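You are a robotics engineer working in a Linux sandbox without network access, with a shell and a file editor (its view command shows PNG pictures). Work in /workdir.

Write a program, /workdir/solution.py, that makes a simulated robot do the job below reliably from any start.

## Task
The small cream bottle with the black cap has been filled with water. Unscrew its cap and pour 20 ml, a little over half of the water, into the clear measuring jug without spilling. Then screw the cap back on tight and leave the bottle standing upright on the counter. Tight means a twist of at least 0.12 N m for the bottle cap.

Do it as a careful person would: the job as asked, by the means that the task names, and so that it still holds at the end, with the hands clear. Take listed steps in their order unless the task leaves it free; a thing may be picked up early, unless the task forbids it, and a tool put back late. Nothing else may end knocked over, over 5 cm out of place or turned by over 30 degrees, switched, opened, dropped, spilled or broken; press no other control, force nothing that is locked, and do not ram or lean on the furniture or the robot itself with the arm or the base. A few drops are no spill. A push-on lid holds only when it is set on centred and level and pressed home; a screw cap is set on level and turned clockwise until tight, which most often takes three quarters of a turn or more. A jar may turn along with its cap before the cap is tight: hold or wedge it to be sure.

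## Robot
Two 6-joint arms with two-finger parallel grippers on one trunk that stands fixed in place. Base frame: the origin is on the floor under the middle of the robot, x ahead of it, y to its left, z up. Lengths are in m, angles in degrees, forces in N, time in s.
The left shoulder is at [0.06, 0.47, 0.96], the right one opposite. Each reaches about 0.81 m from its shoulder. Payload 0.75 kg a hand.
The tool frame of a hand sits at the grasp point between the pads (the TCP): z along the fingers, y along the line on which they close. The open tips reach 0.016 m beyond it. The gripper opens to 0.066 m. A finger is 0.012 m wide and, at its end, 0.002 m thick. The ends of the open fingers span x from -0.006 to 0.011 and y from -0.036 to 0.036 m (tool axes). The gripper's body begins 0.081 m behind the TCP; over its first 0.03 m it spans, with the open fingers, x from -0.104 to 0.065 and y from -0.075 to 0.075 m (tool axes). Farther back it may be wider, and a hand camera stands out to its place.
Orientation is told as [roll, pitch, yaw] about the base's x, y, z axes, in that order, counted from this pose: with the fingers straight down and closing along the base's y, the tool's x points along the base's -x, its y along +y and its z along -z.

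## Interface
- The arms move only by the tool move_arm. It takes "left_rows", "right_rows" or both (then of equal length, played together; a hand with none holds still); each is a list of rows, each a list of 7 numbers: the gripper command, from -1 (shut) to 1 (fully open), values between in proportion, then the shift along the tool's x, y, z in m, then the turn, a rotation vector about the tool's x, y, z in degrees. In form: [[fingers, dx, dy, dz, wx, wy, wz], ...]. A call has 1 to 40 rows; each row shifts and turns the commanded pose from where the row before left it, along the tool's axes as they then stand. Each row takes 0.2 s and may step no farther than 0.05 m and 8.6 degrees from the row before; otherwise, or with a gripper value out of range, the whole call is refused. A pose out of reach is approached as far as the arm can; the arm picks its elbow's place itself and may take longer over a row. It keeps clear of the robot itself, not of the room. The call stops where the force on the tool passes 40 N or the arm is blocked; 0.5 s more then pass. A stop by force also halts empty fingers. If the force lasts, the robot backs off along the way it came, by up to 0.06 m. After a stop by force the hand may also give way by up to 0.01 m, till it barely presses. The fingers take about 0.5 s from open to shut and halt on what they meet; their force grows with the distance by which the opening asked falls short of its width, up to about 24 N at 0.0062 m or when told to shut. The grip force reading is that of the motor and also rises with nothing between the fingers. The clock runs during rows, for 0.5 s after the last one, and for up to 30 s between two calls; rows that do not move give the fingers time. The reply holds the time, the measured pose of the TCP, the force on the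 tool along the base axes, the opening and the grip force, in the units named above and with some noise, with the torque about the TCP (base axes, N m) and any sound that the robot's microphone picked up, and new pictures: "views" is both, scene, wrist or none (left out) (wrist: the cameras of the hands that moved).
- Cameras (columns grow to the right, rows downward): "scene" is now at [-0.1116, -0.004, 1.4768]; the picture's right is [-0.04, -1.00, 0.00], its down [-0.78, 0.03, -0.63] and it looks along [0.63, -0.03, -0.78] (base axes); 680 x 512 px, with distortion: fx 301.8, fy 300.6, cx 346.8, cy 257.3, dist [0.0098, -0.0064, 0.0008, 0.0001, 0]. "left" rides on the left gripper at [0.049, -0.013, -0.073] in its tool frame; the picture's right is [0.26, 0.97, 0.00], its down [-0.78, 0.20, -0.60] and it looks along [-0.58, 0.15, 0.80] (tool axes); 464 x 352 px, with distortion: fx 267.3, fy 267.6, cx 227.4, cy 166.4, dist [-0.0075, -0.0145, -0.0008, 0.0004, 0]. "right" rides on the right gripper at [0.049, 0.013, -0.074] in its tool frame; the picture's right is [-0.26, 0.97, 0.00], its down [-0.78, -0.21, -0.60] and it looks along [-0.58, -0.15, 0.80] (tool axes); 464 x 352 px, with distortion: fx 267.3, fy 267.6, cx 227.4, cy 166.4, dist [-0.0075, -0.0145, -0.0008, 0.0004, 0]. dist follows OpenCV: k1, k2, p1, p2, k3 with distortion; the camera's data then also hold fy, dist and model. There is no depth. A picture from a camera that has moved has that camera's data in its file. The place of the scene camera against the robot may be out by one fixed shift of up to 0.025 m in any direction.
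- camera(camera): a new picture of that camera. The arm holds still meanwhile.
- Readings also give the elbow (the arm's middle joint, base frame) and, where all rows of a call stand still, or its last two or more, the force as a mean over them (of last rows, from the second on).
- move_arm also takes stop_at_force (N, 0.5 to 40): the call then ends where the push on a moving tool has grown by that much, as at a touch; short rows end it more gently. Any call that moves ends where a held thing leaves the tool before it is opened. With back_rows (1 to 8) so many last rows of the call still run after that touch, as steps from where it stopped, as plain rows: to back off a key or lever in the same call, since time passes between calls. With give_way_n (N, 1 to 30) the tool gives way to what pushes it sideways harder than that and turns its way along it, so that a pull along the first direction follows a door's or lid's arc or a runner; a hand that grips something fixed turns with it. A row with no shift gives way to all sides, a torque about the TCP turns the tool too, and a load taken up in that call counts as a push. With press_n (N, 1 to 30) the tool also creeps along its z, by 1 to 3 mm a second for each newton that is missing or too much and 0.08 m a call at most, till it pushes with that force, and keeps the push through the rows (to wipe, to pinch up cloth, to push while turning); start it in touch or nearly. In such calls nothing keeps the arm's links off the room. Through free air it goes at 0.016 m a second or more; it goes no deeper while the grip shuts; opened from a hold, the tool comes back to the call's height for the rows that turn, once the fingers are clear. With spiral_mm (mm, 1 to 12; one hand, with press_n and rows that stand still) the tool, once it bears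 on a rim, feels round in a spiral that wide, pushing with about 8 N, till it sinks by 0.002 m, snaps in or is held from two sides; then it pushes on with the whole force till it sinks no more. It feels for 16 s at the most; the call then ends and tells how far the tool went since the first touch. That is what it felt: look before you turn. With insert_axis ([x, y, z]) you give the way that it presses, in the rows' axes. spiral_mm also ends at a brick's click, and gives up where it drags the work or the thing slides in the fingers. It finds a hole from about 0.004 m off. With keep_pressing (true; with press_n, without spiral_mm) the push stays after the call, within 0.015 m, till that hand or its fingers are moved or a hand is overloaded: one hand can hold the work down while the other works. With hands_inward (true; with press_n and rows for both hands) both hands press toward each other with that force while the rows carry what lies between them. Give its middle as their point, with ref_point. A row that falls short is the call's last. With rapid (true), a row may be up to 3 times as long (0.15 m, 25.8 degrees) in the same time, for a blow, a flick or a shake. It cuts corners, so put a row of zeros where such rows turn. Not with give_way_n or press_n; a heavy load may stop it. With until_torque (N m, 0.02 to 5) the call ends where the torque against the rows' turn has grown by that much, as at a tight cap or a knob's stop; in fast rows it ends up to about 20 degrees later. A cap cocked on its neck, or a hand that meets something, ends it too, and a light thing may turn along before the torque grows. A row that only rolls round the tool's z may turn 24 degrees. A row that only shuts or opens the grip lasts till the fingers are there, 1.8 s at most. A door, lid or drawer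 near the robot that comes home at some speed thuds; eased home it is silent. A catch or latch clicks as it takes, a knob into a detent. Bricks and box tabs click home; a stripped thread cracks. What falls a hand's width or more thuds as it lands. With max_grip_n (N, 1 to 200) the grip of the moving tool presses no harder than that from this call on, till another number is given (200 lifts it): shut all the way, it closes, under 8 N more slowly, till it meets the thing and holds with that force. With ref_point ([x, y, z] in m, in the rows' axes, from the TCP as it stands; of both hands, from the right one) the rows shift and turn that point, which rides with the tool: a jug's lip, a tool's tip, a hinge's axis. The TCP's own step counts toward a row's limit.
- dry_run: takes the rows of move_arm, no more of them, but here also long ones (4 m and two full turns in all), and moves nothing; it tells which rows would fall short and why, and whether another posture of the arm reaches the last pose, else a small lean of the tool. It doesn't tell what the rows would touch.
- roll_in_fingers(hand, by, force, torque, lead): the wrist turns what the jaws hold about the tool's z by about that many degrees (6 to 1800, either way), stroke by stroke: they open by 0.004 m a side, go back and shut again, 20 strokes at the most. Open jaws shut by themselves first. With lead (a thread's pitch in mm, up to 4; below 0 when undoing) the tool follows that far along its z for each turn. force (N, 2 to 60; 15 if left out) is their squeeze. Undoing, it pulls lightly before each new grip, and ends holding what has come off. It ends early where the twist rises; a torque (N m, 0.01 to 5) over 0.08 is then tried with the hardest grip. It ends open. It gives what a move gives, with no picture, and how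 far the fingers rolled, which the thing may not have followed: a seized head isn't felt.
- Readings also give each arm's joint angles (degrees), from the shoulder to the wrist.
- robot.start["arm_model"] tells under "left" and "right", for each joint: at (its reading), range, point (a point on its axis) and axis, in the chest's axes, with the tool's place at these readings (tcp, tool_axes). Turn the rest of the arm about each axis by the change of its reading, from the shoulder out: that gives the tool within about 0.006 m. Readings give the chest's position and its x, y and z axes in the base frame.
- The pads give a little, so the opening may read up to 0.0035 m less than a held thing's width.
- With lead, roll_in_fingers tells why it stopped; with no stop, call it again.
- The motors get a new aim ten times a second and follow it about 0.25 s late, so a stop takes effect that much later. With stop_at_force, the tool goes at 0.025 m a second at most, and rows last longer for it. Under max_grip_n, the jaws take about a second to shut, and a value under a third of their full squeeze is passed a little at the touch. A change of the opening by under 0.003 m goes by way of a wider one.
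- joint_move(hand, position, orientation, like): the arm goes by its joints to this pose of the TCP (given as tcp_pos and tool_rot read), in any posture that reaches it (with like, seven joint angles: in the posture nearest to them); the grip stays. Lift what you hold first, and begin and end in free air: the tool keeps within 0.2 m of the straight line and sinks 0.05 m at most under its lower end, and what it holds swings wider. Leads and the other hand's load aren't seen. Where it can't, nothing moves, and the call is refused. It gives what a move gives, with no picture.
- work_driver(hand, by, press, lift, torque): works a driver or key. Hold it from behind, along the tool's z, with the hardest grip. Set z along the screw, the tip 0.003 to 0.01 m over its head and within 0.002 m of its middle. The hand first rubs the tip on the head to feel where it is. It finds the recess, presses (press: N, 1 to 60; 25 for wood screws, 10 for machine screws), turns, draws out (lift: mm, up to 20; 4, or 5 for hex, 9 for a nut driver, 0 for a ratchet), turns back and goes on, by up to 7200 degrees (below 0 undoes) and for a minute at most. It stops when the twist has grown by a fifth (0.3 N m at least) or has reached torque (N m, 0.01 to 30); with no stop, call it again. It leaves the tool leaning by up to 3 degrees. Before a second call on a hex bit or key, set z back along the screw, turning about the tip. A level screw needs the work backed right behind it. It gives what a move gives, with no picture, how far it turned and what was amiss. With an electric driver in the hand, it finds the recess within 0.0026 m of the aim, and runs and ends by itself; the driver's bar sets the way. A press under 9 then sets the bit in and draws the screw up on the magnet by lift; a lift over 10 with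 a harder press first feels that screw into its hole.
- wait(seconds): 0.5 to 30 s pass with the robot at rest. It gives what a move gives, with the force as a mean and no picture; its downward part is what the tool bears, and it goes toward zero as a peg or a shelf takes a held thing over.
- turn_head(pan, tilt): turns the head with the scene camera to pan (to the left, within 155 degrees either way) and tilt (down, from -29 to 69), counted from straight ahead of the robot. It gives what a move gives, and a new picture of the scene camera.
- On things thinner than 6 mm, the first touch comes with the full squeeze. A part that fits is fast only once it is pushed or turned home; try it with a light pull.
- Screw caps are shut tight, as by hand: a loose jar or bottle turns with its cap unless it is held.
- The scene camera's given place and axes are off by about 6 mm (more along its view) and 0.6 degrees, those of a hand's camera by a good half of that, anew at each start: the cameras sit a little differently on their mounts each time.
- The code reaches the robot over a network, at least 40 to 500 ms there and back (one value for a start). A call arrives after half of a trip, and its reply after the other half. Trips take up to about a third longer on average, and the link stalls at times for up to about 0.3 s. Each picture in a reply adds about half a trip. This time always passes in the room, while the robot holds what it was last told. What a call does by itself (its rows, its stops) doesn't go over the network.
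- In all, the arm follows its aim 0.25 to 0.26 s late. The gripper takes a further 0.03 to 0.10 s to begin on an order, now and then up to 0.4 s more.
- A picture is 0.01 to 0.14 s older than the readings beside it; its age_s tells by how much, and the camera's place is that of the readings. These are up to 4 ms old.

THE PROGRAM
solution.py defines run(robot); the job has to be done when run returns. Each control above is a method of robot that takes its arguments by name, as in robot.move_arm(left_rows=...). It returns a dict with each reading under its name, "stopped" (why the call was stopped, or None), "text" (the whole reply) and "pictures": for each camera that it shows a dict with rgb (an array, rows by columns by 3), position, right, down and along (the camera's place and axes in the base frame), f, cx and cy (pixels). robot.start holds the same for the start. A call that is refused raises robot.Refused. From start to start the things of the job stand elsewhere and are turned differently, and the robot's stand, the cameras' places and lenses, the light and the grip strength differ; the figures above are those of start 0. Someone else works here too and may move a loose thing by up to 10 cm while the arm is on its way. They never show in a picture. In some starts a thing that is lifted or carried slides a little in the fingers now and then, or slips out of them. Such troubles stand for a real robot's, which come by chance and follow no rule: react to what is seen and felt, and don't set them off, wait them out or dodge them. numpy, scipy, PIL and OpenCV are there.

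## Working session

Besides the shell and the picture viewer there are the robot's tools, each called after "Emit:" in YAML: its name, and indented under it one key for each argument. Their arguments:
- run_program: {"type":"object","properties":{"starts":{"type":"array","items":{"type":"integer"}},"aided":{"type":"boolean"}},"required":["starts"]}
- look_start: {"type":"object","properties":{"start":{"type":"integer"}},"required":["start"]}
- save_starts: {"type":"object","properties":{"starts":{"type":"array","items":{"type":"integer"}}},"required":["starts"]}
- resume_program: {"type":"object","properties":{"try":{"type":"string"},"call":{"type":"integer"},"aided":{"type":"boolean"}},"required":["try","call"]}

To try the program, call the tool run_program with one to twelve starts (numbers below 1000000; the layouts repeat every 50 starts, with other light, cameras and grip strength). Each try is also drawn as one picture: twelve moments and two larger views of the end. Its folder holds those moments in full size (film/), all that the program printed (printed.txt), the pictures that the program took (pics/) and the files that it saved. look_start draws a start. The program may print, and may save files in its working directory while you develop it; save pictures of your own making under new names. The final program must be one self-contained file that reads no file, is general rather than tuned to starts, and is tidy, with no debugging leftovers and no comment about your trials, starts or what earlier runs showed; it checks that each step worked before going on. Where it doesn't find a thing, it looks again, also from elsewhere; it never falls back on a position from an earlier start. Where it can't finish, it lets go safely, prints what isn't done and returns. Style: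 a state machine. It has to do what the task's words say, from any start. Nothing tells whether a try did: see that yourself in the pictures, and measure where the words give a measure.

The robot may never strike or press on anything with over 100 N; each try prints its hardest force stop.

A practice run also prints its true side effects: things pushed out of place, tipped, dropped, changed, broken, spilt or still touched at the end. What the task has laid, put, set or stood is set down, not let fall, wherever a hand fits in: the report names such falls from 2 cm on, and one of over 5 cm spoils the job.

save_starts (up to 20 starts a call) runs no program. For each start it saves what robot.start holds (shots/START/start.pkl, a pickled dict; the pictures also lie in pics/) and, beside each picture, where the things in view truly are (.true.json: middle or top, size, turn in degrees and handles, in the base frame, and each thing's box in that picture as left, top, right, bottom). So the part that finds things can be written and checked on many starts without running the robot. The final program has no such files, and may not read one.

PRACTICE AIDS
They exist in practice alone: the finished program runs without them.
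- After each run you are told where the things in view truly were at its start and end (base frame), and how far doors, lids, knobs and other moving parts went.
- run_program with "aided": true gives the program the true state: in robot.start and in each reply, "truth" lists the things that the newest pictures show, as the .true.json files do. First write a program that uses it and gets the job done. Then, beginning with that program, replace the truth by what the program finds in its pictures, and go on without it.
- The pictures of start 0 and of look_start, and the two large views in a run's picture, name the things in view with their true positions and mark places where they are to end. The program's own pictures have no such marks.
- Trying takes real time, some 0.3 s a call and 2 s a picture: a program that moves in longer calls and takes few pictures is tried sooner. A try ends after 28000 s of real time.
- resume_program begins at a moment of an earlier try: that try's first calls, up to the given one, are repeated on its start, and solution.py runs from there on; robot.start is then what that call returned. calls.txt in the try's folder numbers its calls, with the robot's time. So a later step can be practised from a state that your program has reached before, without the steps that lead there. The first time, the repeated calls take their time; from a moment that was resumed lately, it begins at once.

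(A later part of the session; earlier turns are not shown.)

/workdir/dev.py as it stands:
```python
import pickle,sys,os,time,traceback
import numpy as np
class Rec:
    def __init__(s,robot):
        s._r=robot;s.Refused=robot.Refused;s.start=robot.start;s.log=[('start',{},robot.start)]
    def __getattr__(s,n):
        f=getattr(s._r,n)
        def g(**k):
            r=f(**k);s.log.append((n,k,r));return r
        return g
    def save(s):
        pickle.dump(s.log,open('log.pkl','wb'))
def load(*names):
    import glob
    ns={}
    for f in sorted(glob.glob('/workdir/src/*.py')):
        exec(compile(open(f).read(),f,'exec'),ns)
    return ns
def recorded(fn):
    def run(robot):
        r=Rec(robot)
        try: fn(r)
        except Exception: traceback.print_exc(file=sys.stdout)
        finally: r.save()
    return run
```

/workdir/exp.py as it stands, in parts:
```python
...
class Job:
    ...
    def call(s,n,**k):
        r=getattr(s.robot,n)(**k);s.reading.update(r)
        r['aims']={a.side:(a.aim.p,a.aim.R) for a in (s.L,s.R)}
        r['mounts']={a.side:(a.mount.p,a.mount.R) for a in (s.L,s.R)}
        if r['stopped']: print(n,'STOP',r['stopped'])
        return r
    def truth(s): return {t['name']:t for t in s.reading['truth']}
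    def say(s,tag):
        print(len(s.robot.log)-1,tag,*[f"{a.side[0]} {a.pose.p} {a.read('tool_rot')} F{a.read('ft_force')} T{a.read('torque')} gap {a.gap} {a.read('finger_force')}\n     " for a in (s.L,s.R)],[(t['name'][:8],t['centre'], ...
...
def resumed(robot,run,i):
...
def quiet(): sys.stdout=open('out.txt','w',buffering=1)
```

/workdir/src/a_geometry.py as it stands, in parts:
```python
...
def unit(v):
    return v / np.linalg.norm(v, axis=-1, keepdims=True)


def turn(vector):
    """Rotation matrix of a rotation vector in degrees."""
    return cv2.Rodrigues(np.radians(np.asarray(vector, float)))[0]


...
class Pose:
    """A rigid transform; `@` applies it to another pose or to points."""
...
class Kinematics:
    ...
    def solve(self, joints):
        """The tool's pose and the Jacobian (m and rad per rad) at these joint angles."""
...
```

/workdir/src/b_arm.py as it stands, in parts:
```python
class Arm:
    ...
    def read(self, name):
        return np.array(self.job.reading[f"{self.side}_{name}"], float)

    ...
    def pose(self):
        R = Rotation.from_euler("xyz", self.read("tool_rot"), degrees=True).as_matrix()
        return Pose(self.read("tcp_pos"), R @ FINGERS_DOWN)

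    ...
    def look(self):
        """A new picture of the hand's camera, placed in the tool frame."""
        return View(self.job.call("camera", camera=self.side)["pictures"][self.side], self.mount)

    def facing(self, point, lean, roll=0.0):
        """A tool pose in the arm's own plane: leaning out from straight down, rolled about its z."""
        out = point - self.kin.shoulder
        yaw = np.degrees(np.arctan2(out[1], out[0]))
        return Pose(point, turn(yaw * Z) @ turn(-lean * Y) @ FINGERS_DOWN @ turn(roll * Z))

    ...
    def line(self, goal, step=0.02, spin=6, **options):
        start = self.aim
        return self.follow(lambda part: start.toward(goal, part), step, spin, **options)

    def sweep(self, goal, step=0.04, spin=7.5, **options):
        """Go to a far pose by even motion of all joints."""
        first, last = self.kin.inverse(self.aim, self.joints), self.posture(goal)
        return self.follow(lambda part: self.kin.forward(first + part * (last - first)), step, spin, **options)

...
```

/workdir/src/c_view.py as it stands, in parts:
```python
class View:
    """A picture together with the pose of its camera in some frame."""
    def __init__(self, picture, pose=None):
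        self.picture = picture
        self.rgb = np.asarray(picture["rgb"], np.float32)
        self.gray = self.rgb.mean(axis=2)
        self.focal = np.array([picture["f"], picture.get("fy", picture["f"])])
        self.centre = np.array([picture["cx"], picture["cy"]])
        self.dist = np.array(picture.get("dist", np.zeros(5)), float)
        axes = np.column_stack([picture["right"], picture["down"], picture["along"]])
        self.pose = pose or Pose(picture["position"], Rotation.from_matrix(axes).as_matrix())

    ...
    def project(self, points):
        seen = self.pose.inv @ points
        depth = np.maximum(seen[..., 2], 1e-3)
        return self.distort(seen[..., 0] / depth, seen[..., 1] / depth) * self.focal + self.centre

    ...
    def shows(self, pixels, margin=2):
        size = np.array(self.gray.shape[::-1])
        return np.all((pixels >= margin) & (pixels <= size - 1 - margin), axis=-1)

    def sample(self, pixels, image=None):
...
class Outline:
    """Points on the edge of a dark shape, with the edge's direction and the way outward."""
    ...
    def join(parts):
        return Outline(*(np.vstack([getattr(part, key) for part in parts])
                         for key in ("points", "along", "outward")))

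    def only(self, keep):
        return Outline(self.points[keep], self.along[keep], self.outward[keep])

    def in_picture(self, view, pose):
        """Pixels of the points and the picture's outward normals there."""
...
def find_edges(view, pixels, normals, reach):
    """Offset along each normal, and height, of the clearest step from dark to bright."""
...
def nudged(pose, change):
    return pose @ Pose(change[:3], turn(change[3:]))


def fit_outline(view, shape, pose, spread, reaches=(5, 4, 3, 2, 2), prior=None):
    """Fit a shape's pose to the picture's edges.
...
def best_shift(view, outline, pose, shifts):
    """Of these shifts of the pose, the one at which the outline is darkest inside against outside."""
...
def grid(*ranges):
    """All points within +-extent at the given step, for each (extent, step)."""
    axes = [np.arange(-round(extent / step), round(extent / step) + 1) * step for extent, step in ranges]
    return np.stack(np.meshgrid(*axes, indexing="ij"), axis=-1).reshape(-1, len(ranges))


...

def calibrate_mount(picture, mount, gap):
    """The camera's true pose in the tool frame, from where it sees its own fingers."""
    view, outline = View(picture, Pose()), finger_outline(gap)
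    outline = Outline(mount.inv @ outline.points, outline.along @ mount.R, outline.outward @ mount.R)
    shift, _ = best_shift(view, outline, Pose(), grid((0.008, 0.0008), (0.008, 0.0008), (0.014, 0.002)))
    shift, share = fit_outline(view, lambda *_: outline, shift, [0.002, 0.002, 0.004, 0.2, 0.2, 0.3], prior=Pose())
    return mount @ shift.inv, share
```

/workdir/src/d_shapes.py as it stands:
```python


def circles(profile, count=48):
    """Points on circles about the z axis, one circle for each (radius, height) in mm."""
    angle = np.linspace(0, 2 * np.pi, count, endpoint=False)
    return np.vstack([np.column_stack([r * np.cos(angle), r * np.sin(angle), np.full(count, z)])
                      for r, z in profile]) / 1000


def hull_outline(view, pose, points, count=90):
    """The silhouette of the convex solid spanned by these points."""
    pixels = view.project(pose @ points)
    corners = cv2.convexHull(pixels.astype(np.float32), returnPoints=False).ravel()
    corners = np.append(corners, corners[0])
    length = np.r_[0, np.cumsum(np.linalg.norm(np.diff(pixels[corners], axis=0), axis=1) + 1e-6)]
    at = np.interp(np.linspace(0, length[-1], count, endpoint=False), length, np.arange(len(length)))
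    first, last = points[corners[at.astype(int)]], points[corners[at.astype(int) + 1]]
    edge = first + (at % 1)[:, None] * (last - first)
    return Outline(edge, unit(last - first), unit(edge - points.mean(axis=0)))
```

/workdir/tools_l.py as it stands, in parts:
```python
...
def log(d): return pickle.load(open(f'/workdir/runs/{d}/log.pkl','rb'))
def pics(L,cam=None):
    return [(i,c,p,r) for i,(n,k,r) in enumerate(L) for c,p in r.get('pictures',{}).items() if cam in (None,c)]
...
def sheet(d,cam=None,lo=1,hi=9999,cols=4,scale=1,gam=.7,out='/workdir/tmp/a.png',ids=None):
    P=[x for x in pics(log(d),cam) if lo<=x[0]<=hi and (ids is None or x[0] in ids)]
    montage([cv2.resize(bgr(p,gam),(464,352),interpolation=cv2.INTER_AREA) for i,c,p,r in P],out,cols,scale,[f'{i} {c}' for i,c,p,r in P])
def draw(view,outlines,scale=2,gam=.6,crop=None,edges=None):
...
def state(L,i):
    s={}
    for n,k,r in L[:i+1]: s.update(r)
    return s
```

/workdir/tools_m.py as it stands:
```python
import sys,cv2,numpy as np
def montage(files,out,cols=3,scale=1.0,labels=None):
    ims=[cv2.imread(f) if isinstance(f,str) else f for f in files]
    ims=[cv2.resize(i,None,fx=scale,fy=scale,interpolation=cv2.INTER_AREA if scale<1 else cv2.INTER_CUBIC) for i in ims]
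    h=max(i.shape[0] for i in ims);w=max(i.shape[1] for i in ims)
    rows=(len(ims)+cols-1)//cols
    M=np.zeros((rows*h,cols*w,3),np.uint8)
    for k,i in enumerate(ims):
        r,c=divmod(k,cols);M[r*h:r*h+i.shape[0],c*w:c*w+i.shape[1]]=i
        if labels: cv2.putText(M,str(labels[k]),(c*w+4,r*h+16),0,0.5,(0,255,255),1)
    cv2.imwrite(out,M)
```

```bash
cd /workdir; cat runs/007_start2/printed.txt; cut -c1-230 runs/007_start2/out.txt | sed 's/(.measurin.*72\], 0, 75.0, {}), //'; python3 -c "
from tools_l import *
sheet('007_start2',lo=25,cols=5,scale=.88)
"
```

```text
ring [0.2761 0.1761 1.0726] [-0.0429  0.0242  0.041 ]
54 around l [0.3003 0.1698 1.0876] [  0.3   0.3 -51.8] F[-0.8  0.2  0.4] T[ 0.09  0.04 -0.03] gap 0.0223 28.2
      r [0.274  0.1777 1.0363] [-75.9 -89.1 147.8] F[ 0.7  0.1 -8. ] T[ 0.05  0.05 -0.03] gap 0.0661 0.2
      [('shower g', [0.303, 0.166, 1.034], 3, -157.0, {}), ('bottle c', [0.302, 0.165, 1.075], 3, -157.0, {})]
57 both l [0.2982 0.1684 1.0877] [  0.    0.4 -51.9] F[-4.5  1.4 -0.3] T[-0.09 -0.07  0.03] gap 0.0223 28.3
      r [0.2795 0.1759 1.0381] [-94.2 -89.6 165.6] F[ 1.9  2.7 -3.2] T[ 0.4  -0.03 -0.06] gap 0.0271 28.1
      [('shower g', [0.3, 0.167, 1.035], 5, -156.0, {}), ('bottle c', [0.3, 0.164, 1.075], 5, -156.0, {})]
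59 released l [0.2996 0.1696 1.0878] [  0.5   0.3 -51.7] F[-2.   1.3 -0.1] T[-0.14  0.02 -0.07] gap 0.0435 0.0
      r [0.2744 0.1775 1.0389] [-97.7 -89.3 169.6] F[ 2.4  4.5 -0.2] T[-0.03  0.14 -0.03] gap 0.0271 27.8
      [('shower g', [0.295, 0.169, 1.035], 5, -155.0, {}), ('bottle c', [0.295, 0.165, 1.076], 5, -155.0, {})]
62 regrip l [0.3005 0.1697 1.0876] [  -0.4    0.3 -171.1] F[ 0.9 -2.   2.9] T[ 0.13 -0.03  0.04] gap 0.0204 27.8
      r [0.274  0.1775 1.0428] [-125.5  -89.2 -162.6] F[ 2.7  4.8 -5.9] T[ 0.23 -0.02 -0.11] gap 0.0271 28.2
      [('shower g', [0.294, 0.168, 1.039], 8, -156.0, {}), ('bottle c', [0.294, 0.163, 1.079], 8, -156.0, {})]
63 turn l [0.3024 0.1735 1.088 ] [  -0.5    1.2 -126.7] F[-0.8  5.2  0.7] T[ 0.21 -0.2  -0.09] gap 0.0203 28.4
      r [0.2788 0.1757 1.0422] [-116.7  -89.3 -171.8] F[ 2.5  2.  -5.6] T[ 0.11 -0.1   0.06] gap 0.0271 28.2
      [('shower g', [0.299, 0.166, 1.038], 7, -155.0, {}), ('bottle c', [0.299, 0.161, 1.079], 7, -111.0, {})]
28.2
right_joint angles: [71.2, 33.4, 0.0, 83.6, -0.7, -27.3, -0.1]
right_elbow: [0.1294, -0.2679, 1.1762]
left joints allow a turn about the tool's z of: [100.0, -250.0]
chest position: [0.0001, -0.0, 0.96]
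chest axes: [[1.0, 0.0, 0.0], [0.0, 1.0, 0.0], [0.0, 0.0, 1.0]]
head pan, tilt: [10.0, 45.1]
64 turn l [0.3013 0.1733 1.0883] [  0.3   1.1 -81.7] F[-3.   7.5 -0.3] T[ 0.04 -0.32 -0.09] gap 0.0196 28.0
      r [0.2837 0.174  1.042 ] [150.1 -89.7 -79.1] F[ 3.8  0.4 -6. ] T[0.18 0.1  0.09] gap 0.0271 28.2
      [('shower g', [0.304, 0.164, 1.038], 8, -156.0, {}), ('bottle c', [0.305, 0.159, 1.08], 8, -64.0, {})]

65 turn l [0.298  0.1702 1.0884] [  0.5   0.6 -37.4] F[-2.1  0.   5. ] T[ 0.55 -0.09 -0.08] gap 0.0193 27.8
      r [0.2852 0.1732 1.0422] [116.4 -89.3 -45.6] F[ 5.2  0.1 -5.8] T[0.04 0.19 0.12] gap 0.0271 28.1
      [('shower g', [0.306, 0.164, 1.039], 7, -156.0, {}), ('bottle c', [0.307, 0.158, 1.081], 7, -20.0, {})]

66 turn l [0.2963 0.1683 1.0889] [0.5 0.2 7.6] F[-0.4 -3.7  7.7] T[ 0.45  0.26 -0.08] gap 0.0193 27.4
      r [0.2847 0.1735 1.0421] [164.8 -89.8 -94. ] F[ 3.7  1.3 -5.6] T[0.16 0.15 0.  ] gap 0.0268 28.2
      [('shower g', [0.305, 0.164, 1.039], 4, -158.0, {}), ('bottle c', [0.308, 0.163, 1.082], 4, 25.0, {})]

67 turn l [0.2958 0.1668 1.0891] [ 0.3  0.  52.6] F[-2.  -2.1  4.5] T[ 0.08  0.18 -0.06] gap 0.0195 28.1
      r [0.2815 0.1745 1.042 ] [-96.  -88.5 167.3] F[ 2.8 -2.1 -4.9] T[ 0.04 -0.18  0.04] gap 0.0266 28.2
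      [('shower g', [0.302, 0.165, 1.039], 4, -159.0, {}), ('bottle c', [0.304, 0.168, 1.082], 4, 69.0, {})]

68 turn l [0.2968 0.1673 1.0895] [ 0.2 -0.2 98. ] F[-1.4 -2.4  3.5] T[ 0.23  0.36 -0.07] gap 0.0197 28.2
      r [0.2751 0.1766 1.0418] [-96.9 -88.9 168.8] F[ 0.5  1.1 -5.6] T[ 0.01 -0.19  0.06] gap 0.0266 27.6
      [('shower g', [0.295, 0.168, 1.039], 5, -158.0, {}), ('bottle c', [0.298, 0.171, 1.083], 4, 113.0, {})]

71 lift l [0.2965 0.1688 1.0978] [ 0.1 -0.2 98.1] F[-11.1  10.4 -10.4] T[-0.4  -0.14 -0.04] gap 0.0197 27.8
      r [0.2745 0.1769 1.0426] [-105.8  -89.   177.7] F[ 1.   0.  -4.7] T[-0.52  0.08  0.06] gap 0.0266 28.2
      [('shower g', [0.295, 0.168, 1.039], 5, -158.0, {}), ('bottle c', [0.298, 0.172, 1.091], 4, 113.0, {})]
```

View /workdir/tmp/a.png

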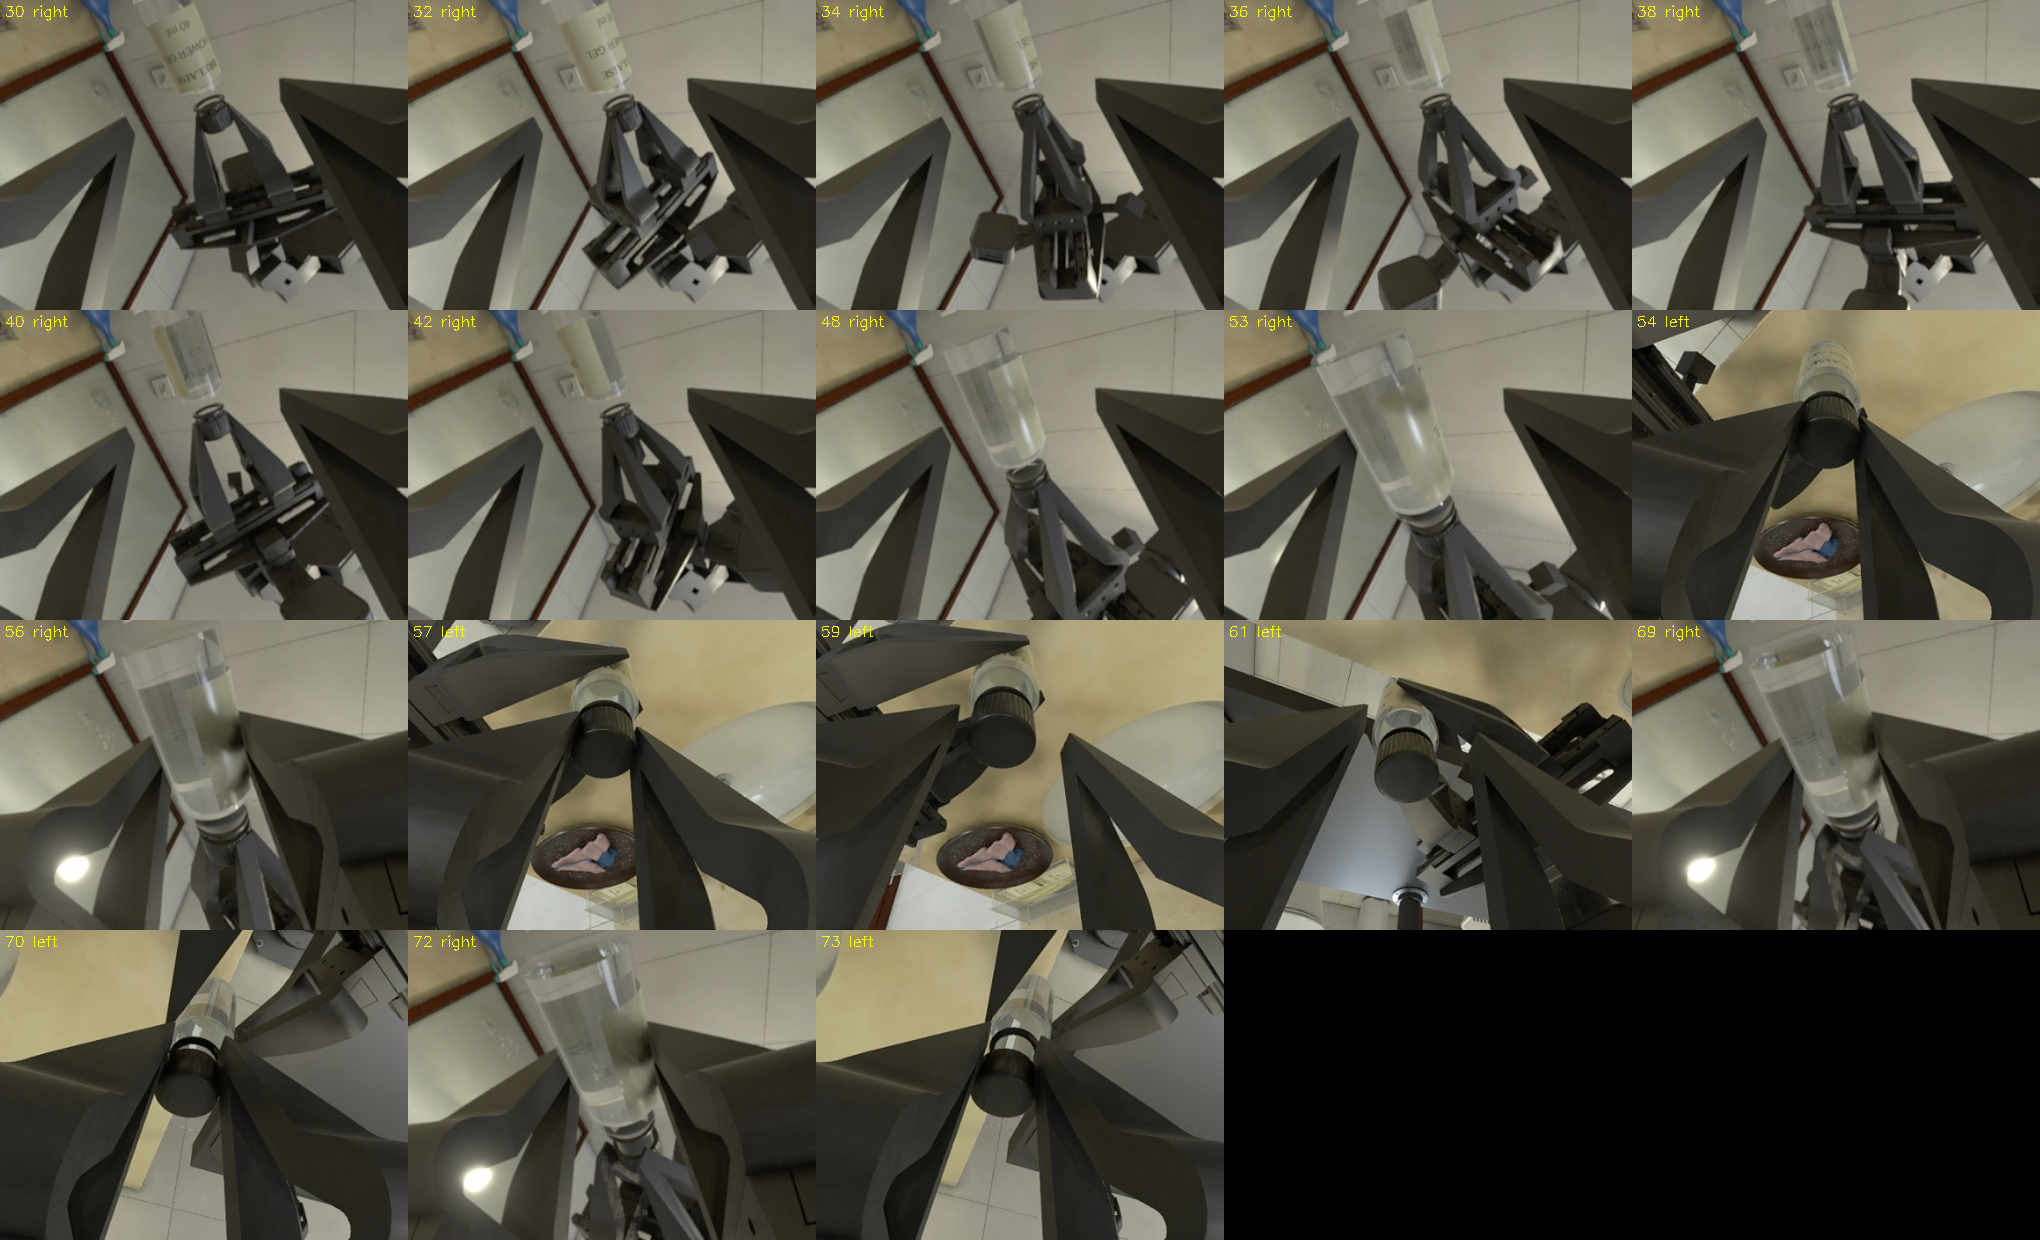

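```bash
cd /workdir; tail -2 runs/007_start2/calls.txt; cat > solution.py <<'E'
import sys;sys.path.insert(0,'/workdir')
from exp import *
@dev.recorded
def run(robot):
    quiet()
    j=resumed(robot,'007_start2',73);L,R=j.L,j.R
    L.line(L.aim@Pose([0,0,-.02]));L.look();R.look()
    L.line(L.aim@Pose([0,0,-.01],turn(150*Z)));L.look();R.look()
    L.sweep(L.facing(np.array([.25,.4,1.15]),0));R.look()
    jug=np.array(j.truth()['measuring jug']['centre']) if 'measuring jug' in j.truth() else np.array([.398,-.151,.87])
    jug=np.array([.398,-.151,.87])-.015*np.array([np.cos(1.31),np.sin(1.31),0])
    g=R.facing(np.r_[jug[:2],1.04],90);g=R.facing(g.p-.05*g.R[:,1],90)
    R.sweep(g,step=.02);R.look();j.call('turn_head',pan=-10,tilt=45)
    for a in (70,76,80,83,86):
        R.line(g@Pose(R=turn(-(a-10)*Z)),spin=5)
        r=R.line(g@Pose(R=turn(-a*Z)),spin=1.5);j.say(f'tilt {a}');R.look();j.call('camera',camera='scene')
        r2=j.call('wait',seconds=4);j.say('waited')
        for x in (r,r2): print([l for l in x['text'].split('\n') if not l.startswith(('left','right','chest','head'))])
        R.line(g,spin=5);j.call('wait',seconds=1);R.look()
E
```

```text
72 132.0 s camera
73 132.5 s camera
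```

Emit:
resume_program:
  try: "runs/007_start2"
  call: 73
  aided: true

```text
start 2: the program ran to its end; ended at 256 s after 51 calls; force stops 0; side effects: gel is still touched; picture: runs/008_start2/film.png
truly, at the start (base frame, m): shower gel bottle middle [0.311, 0.356, 0.845], turned -132.0 degrees; measuring jug middle [0.398, -0.151, 0.872], turned 75.0 degrees; bottle cap middle [0.311, 0.356, 0.886], turned -132.0 degrees
truly, at the end (base frame, m): shower gel bottle middle [0.441, -0.22, 1.041], turned 171.0 degrees; measuring jug middle [0.398, -0.151, 0.872], turned 75.0 degrees; bottle cap middle [0.455, -0.214, 1.08], turned -94.0 degrees; cleaning cloth middle [0.686, -0.195, 0.818]; round tray middle [0.692, -0.195, 0.815], turned -90.0 degrees
```

```bash
cd /workdir; cat runs/008_start2/printed.txt; cut -c1-230 runs/008_start2/out.txt | sed 's/(.measurin.*72\], 0, 75.0, {}), //' | head -12; python3 -c "
from tools_l import *
sheet('008_start2',lo=72,hi=92,cols=5,scale=.8)
L=log('008_start2')
for i in range(72,82): print(i,L[i][0],L[i][2].get('left_tcp_pos'),L[i][2].get('left_finger_gap'),L[i][2].get('left_ft_force'),L[i][2].get('right_tcp_pos'),[(t['centre'],t['tilt'],t['yaw']) for t in L[i][2]['truth'] if 'bottle' in t['name']])
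"
```

```text
move_arm STOP stopped in row 5 (left hand): the held thing left the tool; the commanded pose is now the measured one
86 tilt 70 l [0.3085 0.2331 1.1401] [  0.    0.8 -43.8] F[-4.   2.6 -2.1] T[0.09 0.04 0.04] gap 0.0 22.2
      r [ 0.4312 -0.2024  1.0354] [-89.7 -21.1 126.1] F[ 1.9  3.  -7.1] T[ 0.29 -0.28 -0.07] gap 0.0263 28.2
      [('shower g', [0.439, -0.214, 1.034], 67, 178.0, {}), ('bottle c', [0.431, -0.176, 1.05], 67, -134.0, {})]
89 waited l [0.3086 0.2328 1.14  ] [  0.    0.8 -43.8] F[-2.   0.9 -0.3] T[0.1  0.02 0.04] gap 0.0 21.7
      r [ 0.4314 -0.2027  1.0358] [-89.8 -21.1 126.1] F[ 1.7  3.  -5.5] T[ 0.21 -0.18 -0.12] gap 0.0263 28.2
      [('shower g', [0.439, -0.214, 1.034], 67, 178.0, {}), ('bottle c', [0.431, -0.176, 1.051], 67, -134.0, {})]
['time: 158.9']
['time: 164.7']
94 tilt 76 l [0.3086 0.2322 1.1396] [  0.    0.8 -43.9] F[-1.3  0.4 -0.3] T[0.03 0.04 0.06] gap 0.0 21.8
      r [ 0.4311 -0.2036  1.0364] [-89.8 -14.7 126. ] F[ 3.7  0.5 -3.2] T[-0.06  0.03  0.08] gap 0.0263 28.1
      [('shower g', [0.438, -0.215, 1.034], 73, -179.0, {}), ('bottle c', [0.43, -0.176, 1.047], 73, -142.0, {})]
72 camera None None None None [([0.295, 0.168, 1.04], 5, -158.0), ([0.298, 0.172, 1.091], 4, 113.0)]
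73 camera None None None None [([0.295, 0.168, 1.04], 5, -158.0), ([0.298, 0.172, 1.091], 4, 113.0)]
74 move_arm [0.2953, 0.1661, 1.1118] 0.0192 [-12.5, 11.2, -20.3] [0.2744, 0.1764, 1.063] [([0.295, 0.167, 1.061], 4, -152.0), ([0.296, 0.169, 1.105], 4, 112.0)]
75 camera None None None None [([0.295, 0.167, 1.061], 4, -152.0), ([0.296, 0.169, 1.105], 4, 112.0)]
76 camera None None None None [([0.295, 0.167, 1.061], 4, -152.0), ([0.296, 0.169, 1.105], 4, 112.0)]
77 move_arm [0.2972, 0.1694, 1.1228] 0.0187 [-11.7, 11.5, -15.4] [0.2837, 0.1717, 1.0749] [([0.304, 0.161, 1.073], 8, -150.0), ([0.305, 0.155, 1.115], 8, -36.0)]
78 camera None None None None [([0.304, 0.161, 1.073], 8, -150.0), ([0.305, 0.155, 1.115], 8, -36.0)]
79 camera None None None None [([0.304, 0.161, 1.073], 8, -150.0), ([0.305, 0.155, 1.115], 8, -36.0)]
80 move_arm [0.3076, 0.2367, 1.1389] 0.0 [-9.5, 8.3, -10.8] [0.2734, 0.1757, 1.0709] [([0.294, 0.165, 1.071], 19, -152.0), ([0.301, 0.177, 1.111], 19, -58.0)]
81 camera None None None None [([0.294, 0.165, 1.071], 19, -152.0), ([0.301, 0.176, 1.111], 19, -58.0)]
```

View /workdir/tmp/a.png

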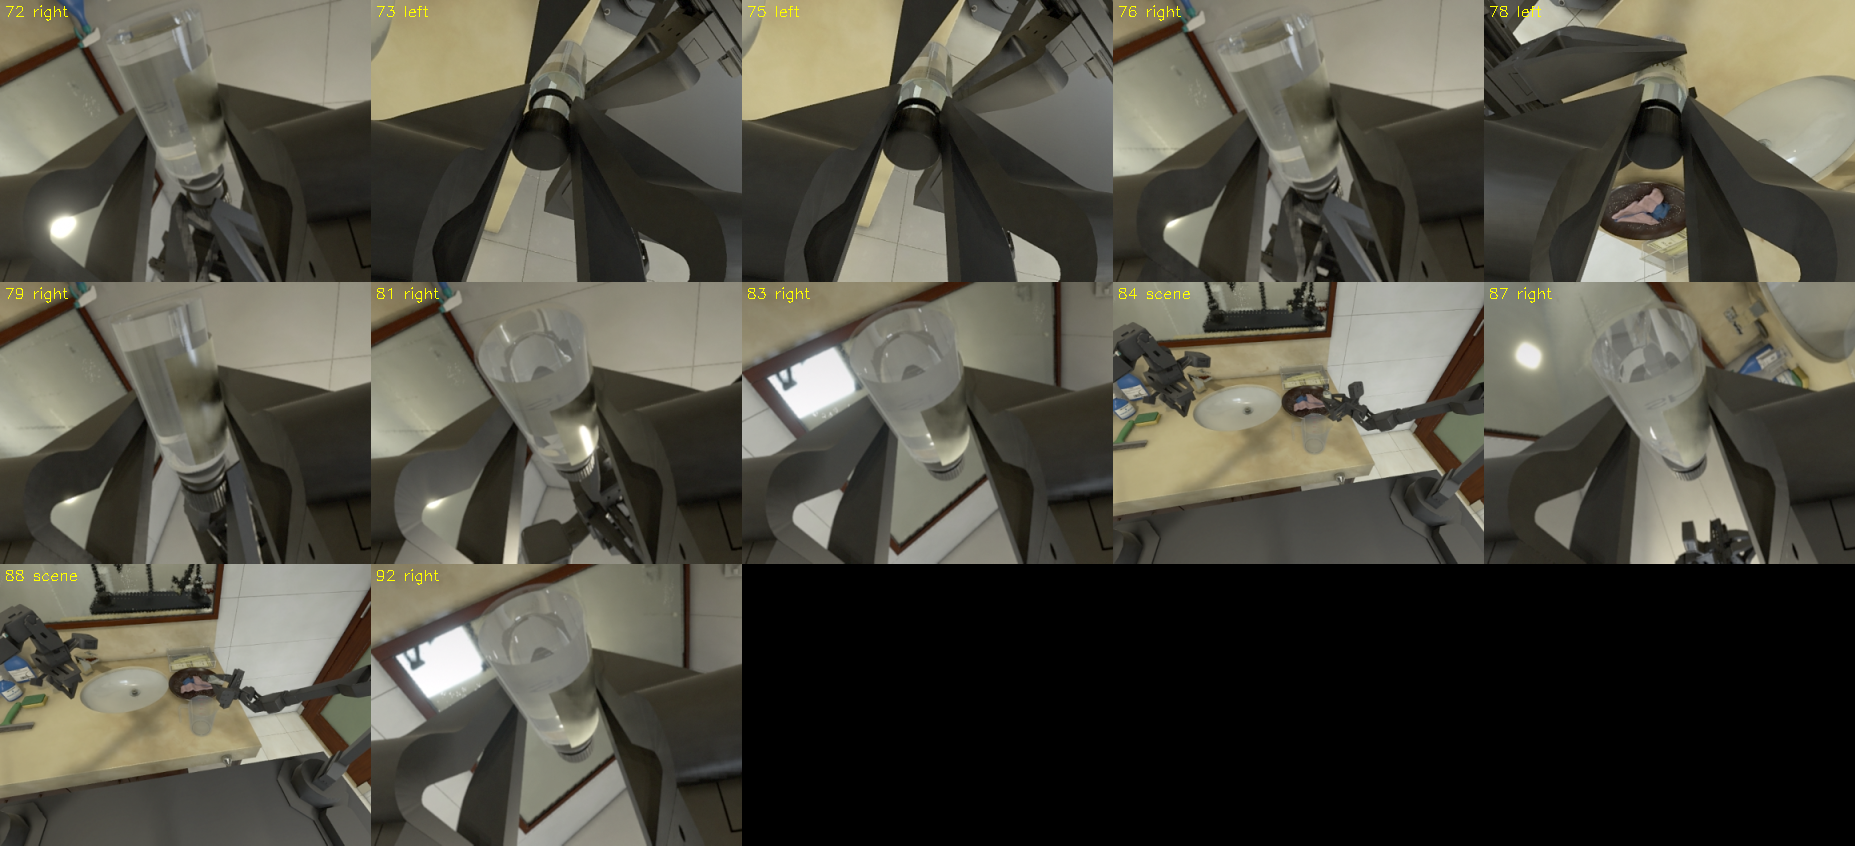

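```bash
cd /workdir; cat > tmp/fing5.py <<'E'
import sys,json;sys.path.insert(0,'/workdir')
from tools_l import *
globals().update(dev.load())
from scipy.optimize import least_squares
np.set_printoptions(precision=2,suppress=True,linewidth=200)
Lg=log('007_start2')
def tool(st,h): return Pose(st[h+'_tcp_pos'],Rotation.from_euler("xyz",st[h+"_tool_rot"],degrees=True).as_matrix()@FINGERS_DOWN)
def ext(e,z): a,b=np.array(e[0]),np.array(e[1]);return a+(b-a)*(z-a[2])/(b[2]-a[2])
q0=np.array([ext(FINGER_EDGES[0],14),ext(FINGER_EDGES[0],-25),ext(FINGER_EDGES[1],14),ext(FINGER_EDGES[1],-25),[-2,2.5,14],[-15,18,-25],[8,0,14],[16,4,-25]]);print(q0)
def pts(q,gap): return np.vstack([(q/1000+[0,gap/2,0])*[1,s,1] for s in (-1,1)])
RING=circles([(11,74.3),(12,73.5),(11,72.7)]);RING=np.c_[RING[:,:2],.093-RING[:,2]]+[0,0,.002]
def shape(q,gap):
    def f(v,pose):
        o=hull_outline(v,pose,pts(q,gap),120);return o.only((abs(o.along[:,2])>.6))
    return f
V=[]
for i in (30,32,34,36,38,40,42,48):
    st=state(Lg,i);v=View(Lg[i][2]['pictures']['right'],Pose(*st['mounts']['right']));pose=tool(st,'right').inv@tool(st,'left')
    o=Outline.join([shape(q0,.0223)(v,pose),(lambda o:o.only(o.in_picture(v,pose)[1][:,1]<0))(hull_outline(v,pose,RING,40))])
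    p2,sc=best_shift(v,o,pose,grid((.04,.001),(.04,.001),(.03,.005))@v.pose.R.T);print(i,(p2.p-pose.p)*1000,sc)
    V.append([v,p2,pose,o])
montage([draw(v,[(o,p),(np.linspace(pts(q0,.0223)[::2],pts(q0,.0223)[1::2],6).reshape(-1,3),p)],4,.5,crop=(v.project(p.p)[0]-60,v.project(p.p)[1]-50,125,150)) for v,p,_,o in V],'tmp/a.png',4)
E
python3 tmp/fing5.py
```

```text
[[  8.79   2.76  14.  ]
 [ 16.7   19.36 -25.  ]
 [ -1.6    0.13  14.  ]
 [-15.67   4.01 -25.  ]
 [ -2.     2.5   14.  ]
 [-15.    18.   -25.  ]
 [  8.     0.    14.  ]
 [ 16.     4.   -25.  ]]
30 [-18.71  19.73  27.8 ] 0.48094895
32 [-9.84 23.21  9.93] 0.46562096
34 [ -0.44  23.75 -14.35] 0.46695605
36 [-12.18  23.6   14.55] 0.45289776
38 [-11.93  22.63  14.55] 0.47823146
40 [-16.1   21.48  23.78] 0.4022535
42 [-18.19  20.9   28.4 ] 0.43273446
48 [-11.92  21.63   8.14] 0.3369029
```

View /workdir/tmp/a.png

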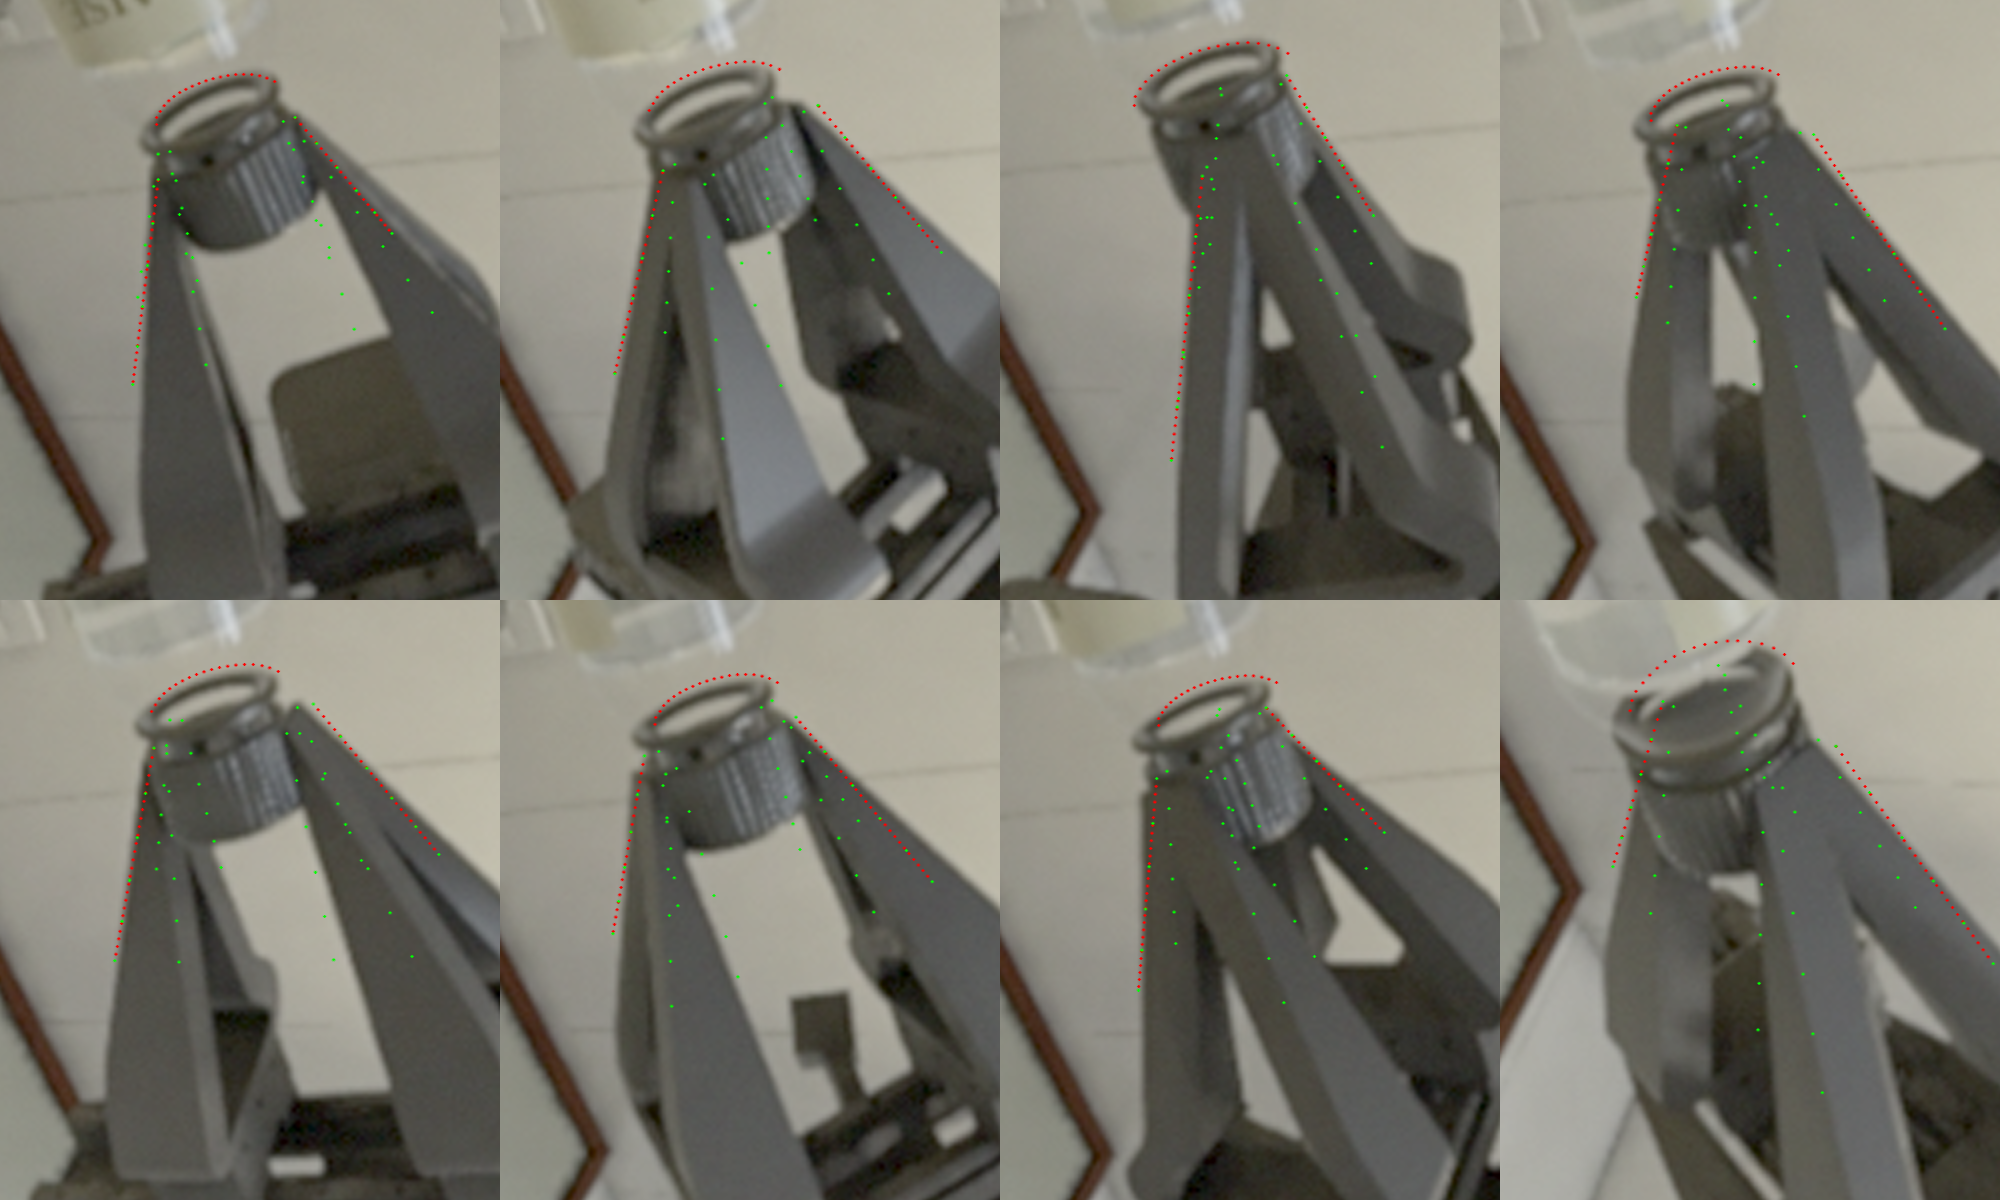

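```bash
cd /workdir; python3 - <<'E'
s=open('src/c_view.py').read()
s=s.replace('''        self.pose = pose or Pose(''','''        self.free = np.ones(self.gray.shape, np.uint8)
        self.pose = pose or Pose(''')
s=s.replace('''        return np.all((pixels >= margin) & (pixels <= size - 1 - margin), axis=-1)
''','''        within = np.all((pixels >= margin) & (pixels <= size - 1 - margin), axis=-1)
        column, row = np.moveaxis(np.clip(pixels, 0, size - 1).round().astype(int), -1, 0)
        return within & (self.free[row, column] > 0)

    def hide(self, points, margin=2):
        """Mark the convex solid spanned by these points as blocking the view."""
        corners = cv2.convexHull(np.clip(self.project(points), -5000, 5000).round().astype(np.int32))
        cv2.fillConvexPoly(self.free, corners, 0)
        cv2.polylines(self.free, [corners], True, 0, 2 * margin)
''')
s=s.replace('''def calibrate_mount''','''def finger_solids(gap):
    """Corner points of both fingers in the tool frame."""
    corners = np.array([(8.8, 0, 15.4), (8.8, 2.8, 14), (-1.6, 0, 15), (19.8, 25.7, -40), (-24.7, 6.5, -50),
                        (15, 45, -40), (-24.7, 45, -50)]) / 1000 + [0, gap / 2, 0]
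    return [corners * [1, side, 1] for side in (-1, 1)]


def calibrate_mount''')
open('src/c_view.py','w').write(s)
s=open('src/b_arm.py').read()
s=s.replace('''        return View(self.job.call("camera", camera=self.side)["pictures"][self.side], self.mount)
''','''        view = View(self.job.call("camera", camera=self.side)["pictures"][self.side], self.mount)
        for finger in finger_solids(self.gap):
            view.hide(finger)
        return view
''')
open('src/b_arm.py','w').write(s)
E
cat >> src/d_shapes.py <<'E'


def outside(view, pose, outline, solid, margin=1.5):
    """The part of an outline that is not in front of, or behind, this convex solid."""
    hull = cv2.convexHull(view.project(pose @ solid).astype(np.float32))
    depth = [cv2.pointPolygonTest(hull, tuple(pixel), True) for pixel in view.project(pose @ outline.points)]
    return outline.only(np.array(depth) < -margin)


def hole_outline(view, pose, radius, heights, count=40):
    """The edge of the hole through a flat ring."""
    rims = circles([(radius, z) for z in heights], count).reshape(2, count, 3)
    eye = pose.inv @ view.pose.p
    radial = unit(rims[0] * [1, 1, 0])
    near_side = radial @ unit(eye * [1, 1, 0]) > 0
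    points = np.where((near_side == (eye[2] > rims[0, 0, 2]))[:, None], rims[1], rims[0])
    return Outline(points, np.cross(Z, radial), -radial)
E
cat >> tools_l.py <<'E'
globals().update(dev.load())
np.set_printoptions(precision=3,suppress=True,linewidth=200)
def tool(st,h): return Pose(st[h+'_tcp_pos'],Rotation.from_euler("xyz",st[h+"_tool_rot"],degrees=True).as_matrix()@FINGERS_DOWN)
def hview(Lg,i,h=None):
    st=state(Lg,i);h=h or list(Lg[i][2]['pictures'])[0];v=View(Lg[i][2]['pictures'][h],Pose(*st['mounts'][h]))
    for f in finger_solids(st[h+'_finger_gap']): v.hide(f)
    return v,st
def tru(st,n): return [t for t in st['truth'] if n in t['name']][0]
E
cat > tmp/cap2.py <<'E'
import sys,json;sys.path.insert(0,'/workdir')
from tools_l import *
data,N=pickle.load(open('tmp/fd.pkl','rb'))
def P(f):
    p=json.load(open(f'runs/004_start0/pics/{f}.json'));p['rgb']=cv2.imread(f'runs/004_start0/pics/{f}.png')[:,:,::-1];return p
# s: cap bottom, bevel r, bevel z, ring z, ring R, ring half, ring hole, ring rounding
def solids(s):
    cap=circles([(12-s[1],0),(12-.3*s[1],-.3*s[2]),(12,-s[2]),(12,s[0]+.4),(11.7,s[0])])
    ring=circles([(s[4]-s[7],s[3]-s[5]),(s[4],s[3]-.3*s[5]),(s[4],s[3]+.3*s[5]),(s[4]-s[7],s[3]+s[5])]);return cap,ring
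def shape(s):
    cap,ring=solids(s)
    def f(v,q):
        a=outside(v,q,hull_outline(v,q,cap),ring);b=outside(v,q,hull_outline(v,q,ring,60),cap);c=outside(v,q,hole_outline(v,q,s[6],(s[3]-s[5]*.6,s[3]+s[5]*.6)),cap,2)
        return Outline.join([a,b,c])
    return f
s=np.array([-14.7,1,1,-19.7,12,.9,9.4,.8]);V=[]
M,sh=calibrate_mount(P('005_left'),Pose(*N['left']),.066)
for f in ('005_left','047_left','052_left'):
    p=P(f);v=View(p);t=v.pose@Pose(*N['left']).inv;V.append([View(p,M),t.inv@Pose([.241,.228,.893])])
for st in (2,7,9):
    Lg=log(f'005_start{st}');M,_=calibrate_mount(Lg[6][2]['pictures']['left'],Pose(*N['left']),.066)
    for i in (12,13,14): V.append([View(Lg[i][2]['pictures']['left'],M),tool(state(Lg,i),'left').inv@Pose(np.array(tru(Lg[0][2],'cap')['centre'])+[0,0,.007])])
for d in ('006_start2','006_start7'):
    Lg=log(d)
    for i,c,p,r in pics(Lg,'left')[1:4]: v,st=hview(Lg,i);V.append([v,tool(st,'left').inv@Pose(np.array(tru(Lg[0][2],'cap')['centre'])+[0,0,.007])])
Lg=log('007_start2')
for i in (30,38):
    v,st=hview(Lg,i);V.append([v,tool(st,'right').inv@Pose(tool(st,'left').p+[-.023,.004,0])])
for x in V:
    v,q=x;q,sc=best_shift(v,shape(s)(v,q),q,grid((.025,.001),(.025,.001),(.02,.003))@v.pose.R.T);x[1],sh=fit_outline(v,shape(s),q,[.01]*3+[6,6,.01],(5,4,3,3,2,2))
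for it in range(8):
    A=np.eye(8)/.5**2;B=np.zeros(8)
    for x in V:
        v,q=x;q,sh=fit_outline(v,shape(s),q,[.01]*3+[6,6,.01],(2,2));x[1]=q
        o=shape(s)(v,q);px,n=o.in_picture(v,q);off,h=find_edges(v,px,n,2);w=v.shows(px)*np.clip((h-4)/12,0,1)/(1+(off/.5)**2)**2/.3**2
        Jp=np.stack([np.sum((v.project(nudged(q,d)@o.points)-px)*n,1)/d.max() for d in np.diag([1e-5]*3+[1e-2]*3)[:5]],1)
        Js=[]
        for k in range(8):
            s2=s.copy();s2[k]+=.1;cap,ring=solids(s2)
            o2=Outline.join([hull_outline(v,q,cap,1500),hull_outline(v,q,ring,1500),hole_outline(v,q,s2[6],(s2[3]-s2[5]*.6,s2[3]+s2[5]*.6),1000)])
            cap,ring=solids(s);o1=Outline.join([hull_outline(v,q,cap,1500),hull_outline(v,q,ring,1500),hole_outline(v,q,s[6],(s[3]-s[5]*.6,s[3]+s[5]*.6),1000)])
            from scipy.spatial import cKDTree
            p1=v.project(q@o1.points);p2=v.project(q@o2.points);Js.append(np.sum((p2[cKDTree(p2).query(px)[1]]-p1[cKDTree(p1).query(px)[1]])*n,1)/.1)
        Js=np.array(Js).T;Hpp=Jp.T@(w[:,None]*Jp)+np.diag([0,0,0,.03,.03]);Hps=Jp.T@(w[:,None]*Js);K=np.linalg.solve(Hpp,Hps)
        A+=Js.T@(w[:,None]*Js)-Hps.T@K;B+=Js.T@(w*off)-K.T@(Jp.T@(w*off))
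    s=s+np.linalg.solve(A,B);print(s,np.sqrt(np.diag(np.linalg.inv(A))) if it==7 else '')
for v,q in V: print(q.p*1000,q.axis,round(fit_outline(v,shape(s),q,[.01]*3+[6,6,.01],(2,))[1],2))
def pic(v,q):
    c=v.project(q@np.array([0,0,-.01]));return draw(v,[(shape(s)(v,q),q)],4,.5,crop=(c[0]-45,c[1]-50,90,100))
montage([pic(v,q) for v,q in [V[k] for k in (1,2,5,8,11,13,14,17,18,19)]],'tmp/a.png',5)
E
python3 tmp/cap2.py
```

```text
[-14.892   1.053   1.156 -19.623  12.018   1.007   8.989   0.879] 
[-15.03    1.104   1.292 -19.604  12.012   1.056   8.872   0.882] 
[-15.083   1.128   1.397 -19.603  12.001   1.06    8.818   0.836] 
[-15.119   1.139   1.488 -19.616  11.992   1.055   8.804   0.753] 
[-15.138   1.143   1.553 -19.624  11.982   1.04    8.787   0.65 ] 
[-15.141   1.119   1.582 -19.621  11.979   1.02    8.763   0.556] 
[-15.144   1.103   1.612 -19.625  11.977   0.99    8.701   0.462] 
[-15.146   1.092   1.642 -19.628  11.972   0.975   8.658   0.393] [0.09  0.119 0.137 0.065 0.03  0.038 0.103 0.098]
[ 1.032 10.259 97.816] [-0.087 -0.027 -0.996] 0.89
[-1.258 12.024 33.386] [-0.089 -0.033 -0.995] 1.0
[-53.742  13.679 -26.148] [-0.762 -0.041 -0.646] 0.9
[  6.974  -8.88  125.26 ] [-0.397  0.089 -0.913] 1.0
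[ 8.957 -2.229 67.602] [-0.363  0.075 -0.929] 1.0
[ 9.233 -0.488 42.604] [-0.358  0.073 -0.931] 0.98
[ -4.228   5.967 124.037] [-0.365 -0.06  -0.929] 1.0
[ 3.458  2.661 71.532] [-0.359 -0.06  -0.932] 1.0
[ 3.694  1.295 44.155] [-0.345 -0.059 -0.937] 1.0
[ -8.851  -1.155 124.529] [-0.385 -0.009 -0.923] 1.0
[ 0.553 -2.426 72.78 ] [-0.359 -0.014 -0.933] 1.0
[ 1.108 -2.749 46.032] [-0.355 -0.009 -0.935] 1.0
[ 5.988 -6.253 85.117] [-0.069  0.07  -0.995] 1.0
[-1.466  4.658 28.229] [-0.059  0.077 -0.995] 0.99
[1.415 1.382 2.821] [-0.042  0.067 -0.997] 0.96
[-1.454  8.913 89.205] [-0.056 -0.06  -0.997] 0.98
[ 0.837 -3.932 28.272] [-0.047 -0.052 -0.998] 1.0
[ 0.552 -1.367  0.306] [-0.008 -0.053 -0.999] 0.98
[-45.203   0.872  78.706] [-0.982  0.16  -0.099] 0.76
[-44.656   0.754  80.235] [-0.986  0.073 -0.153] 0.72
```

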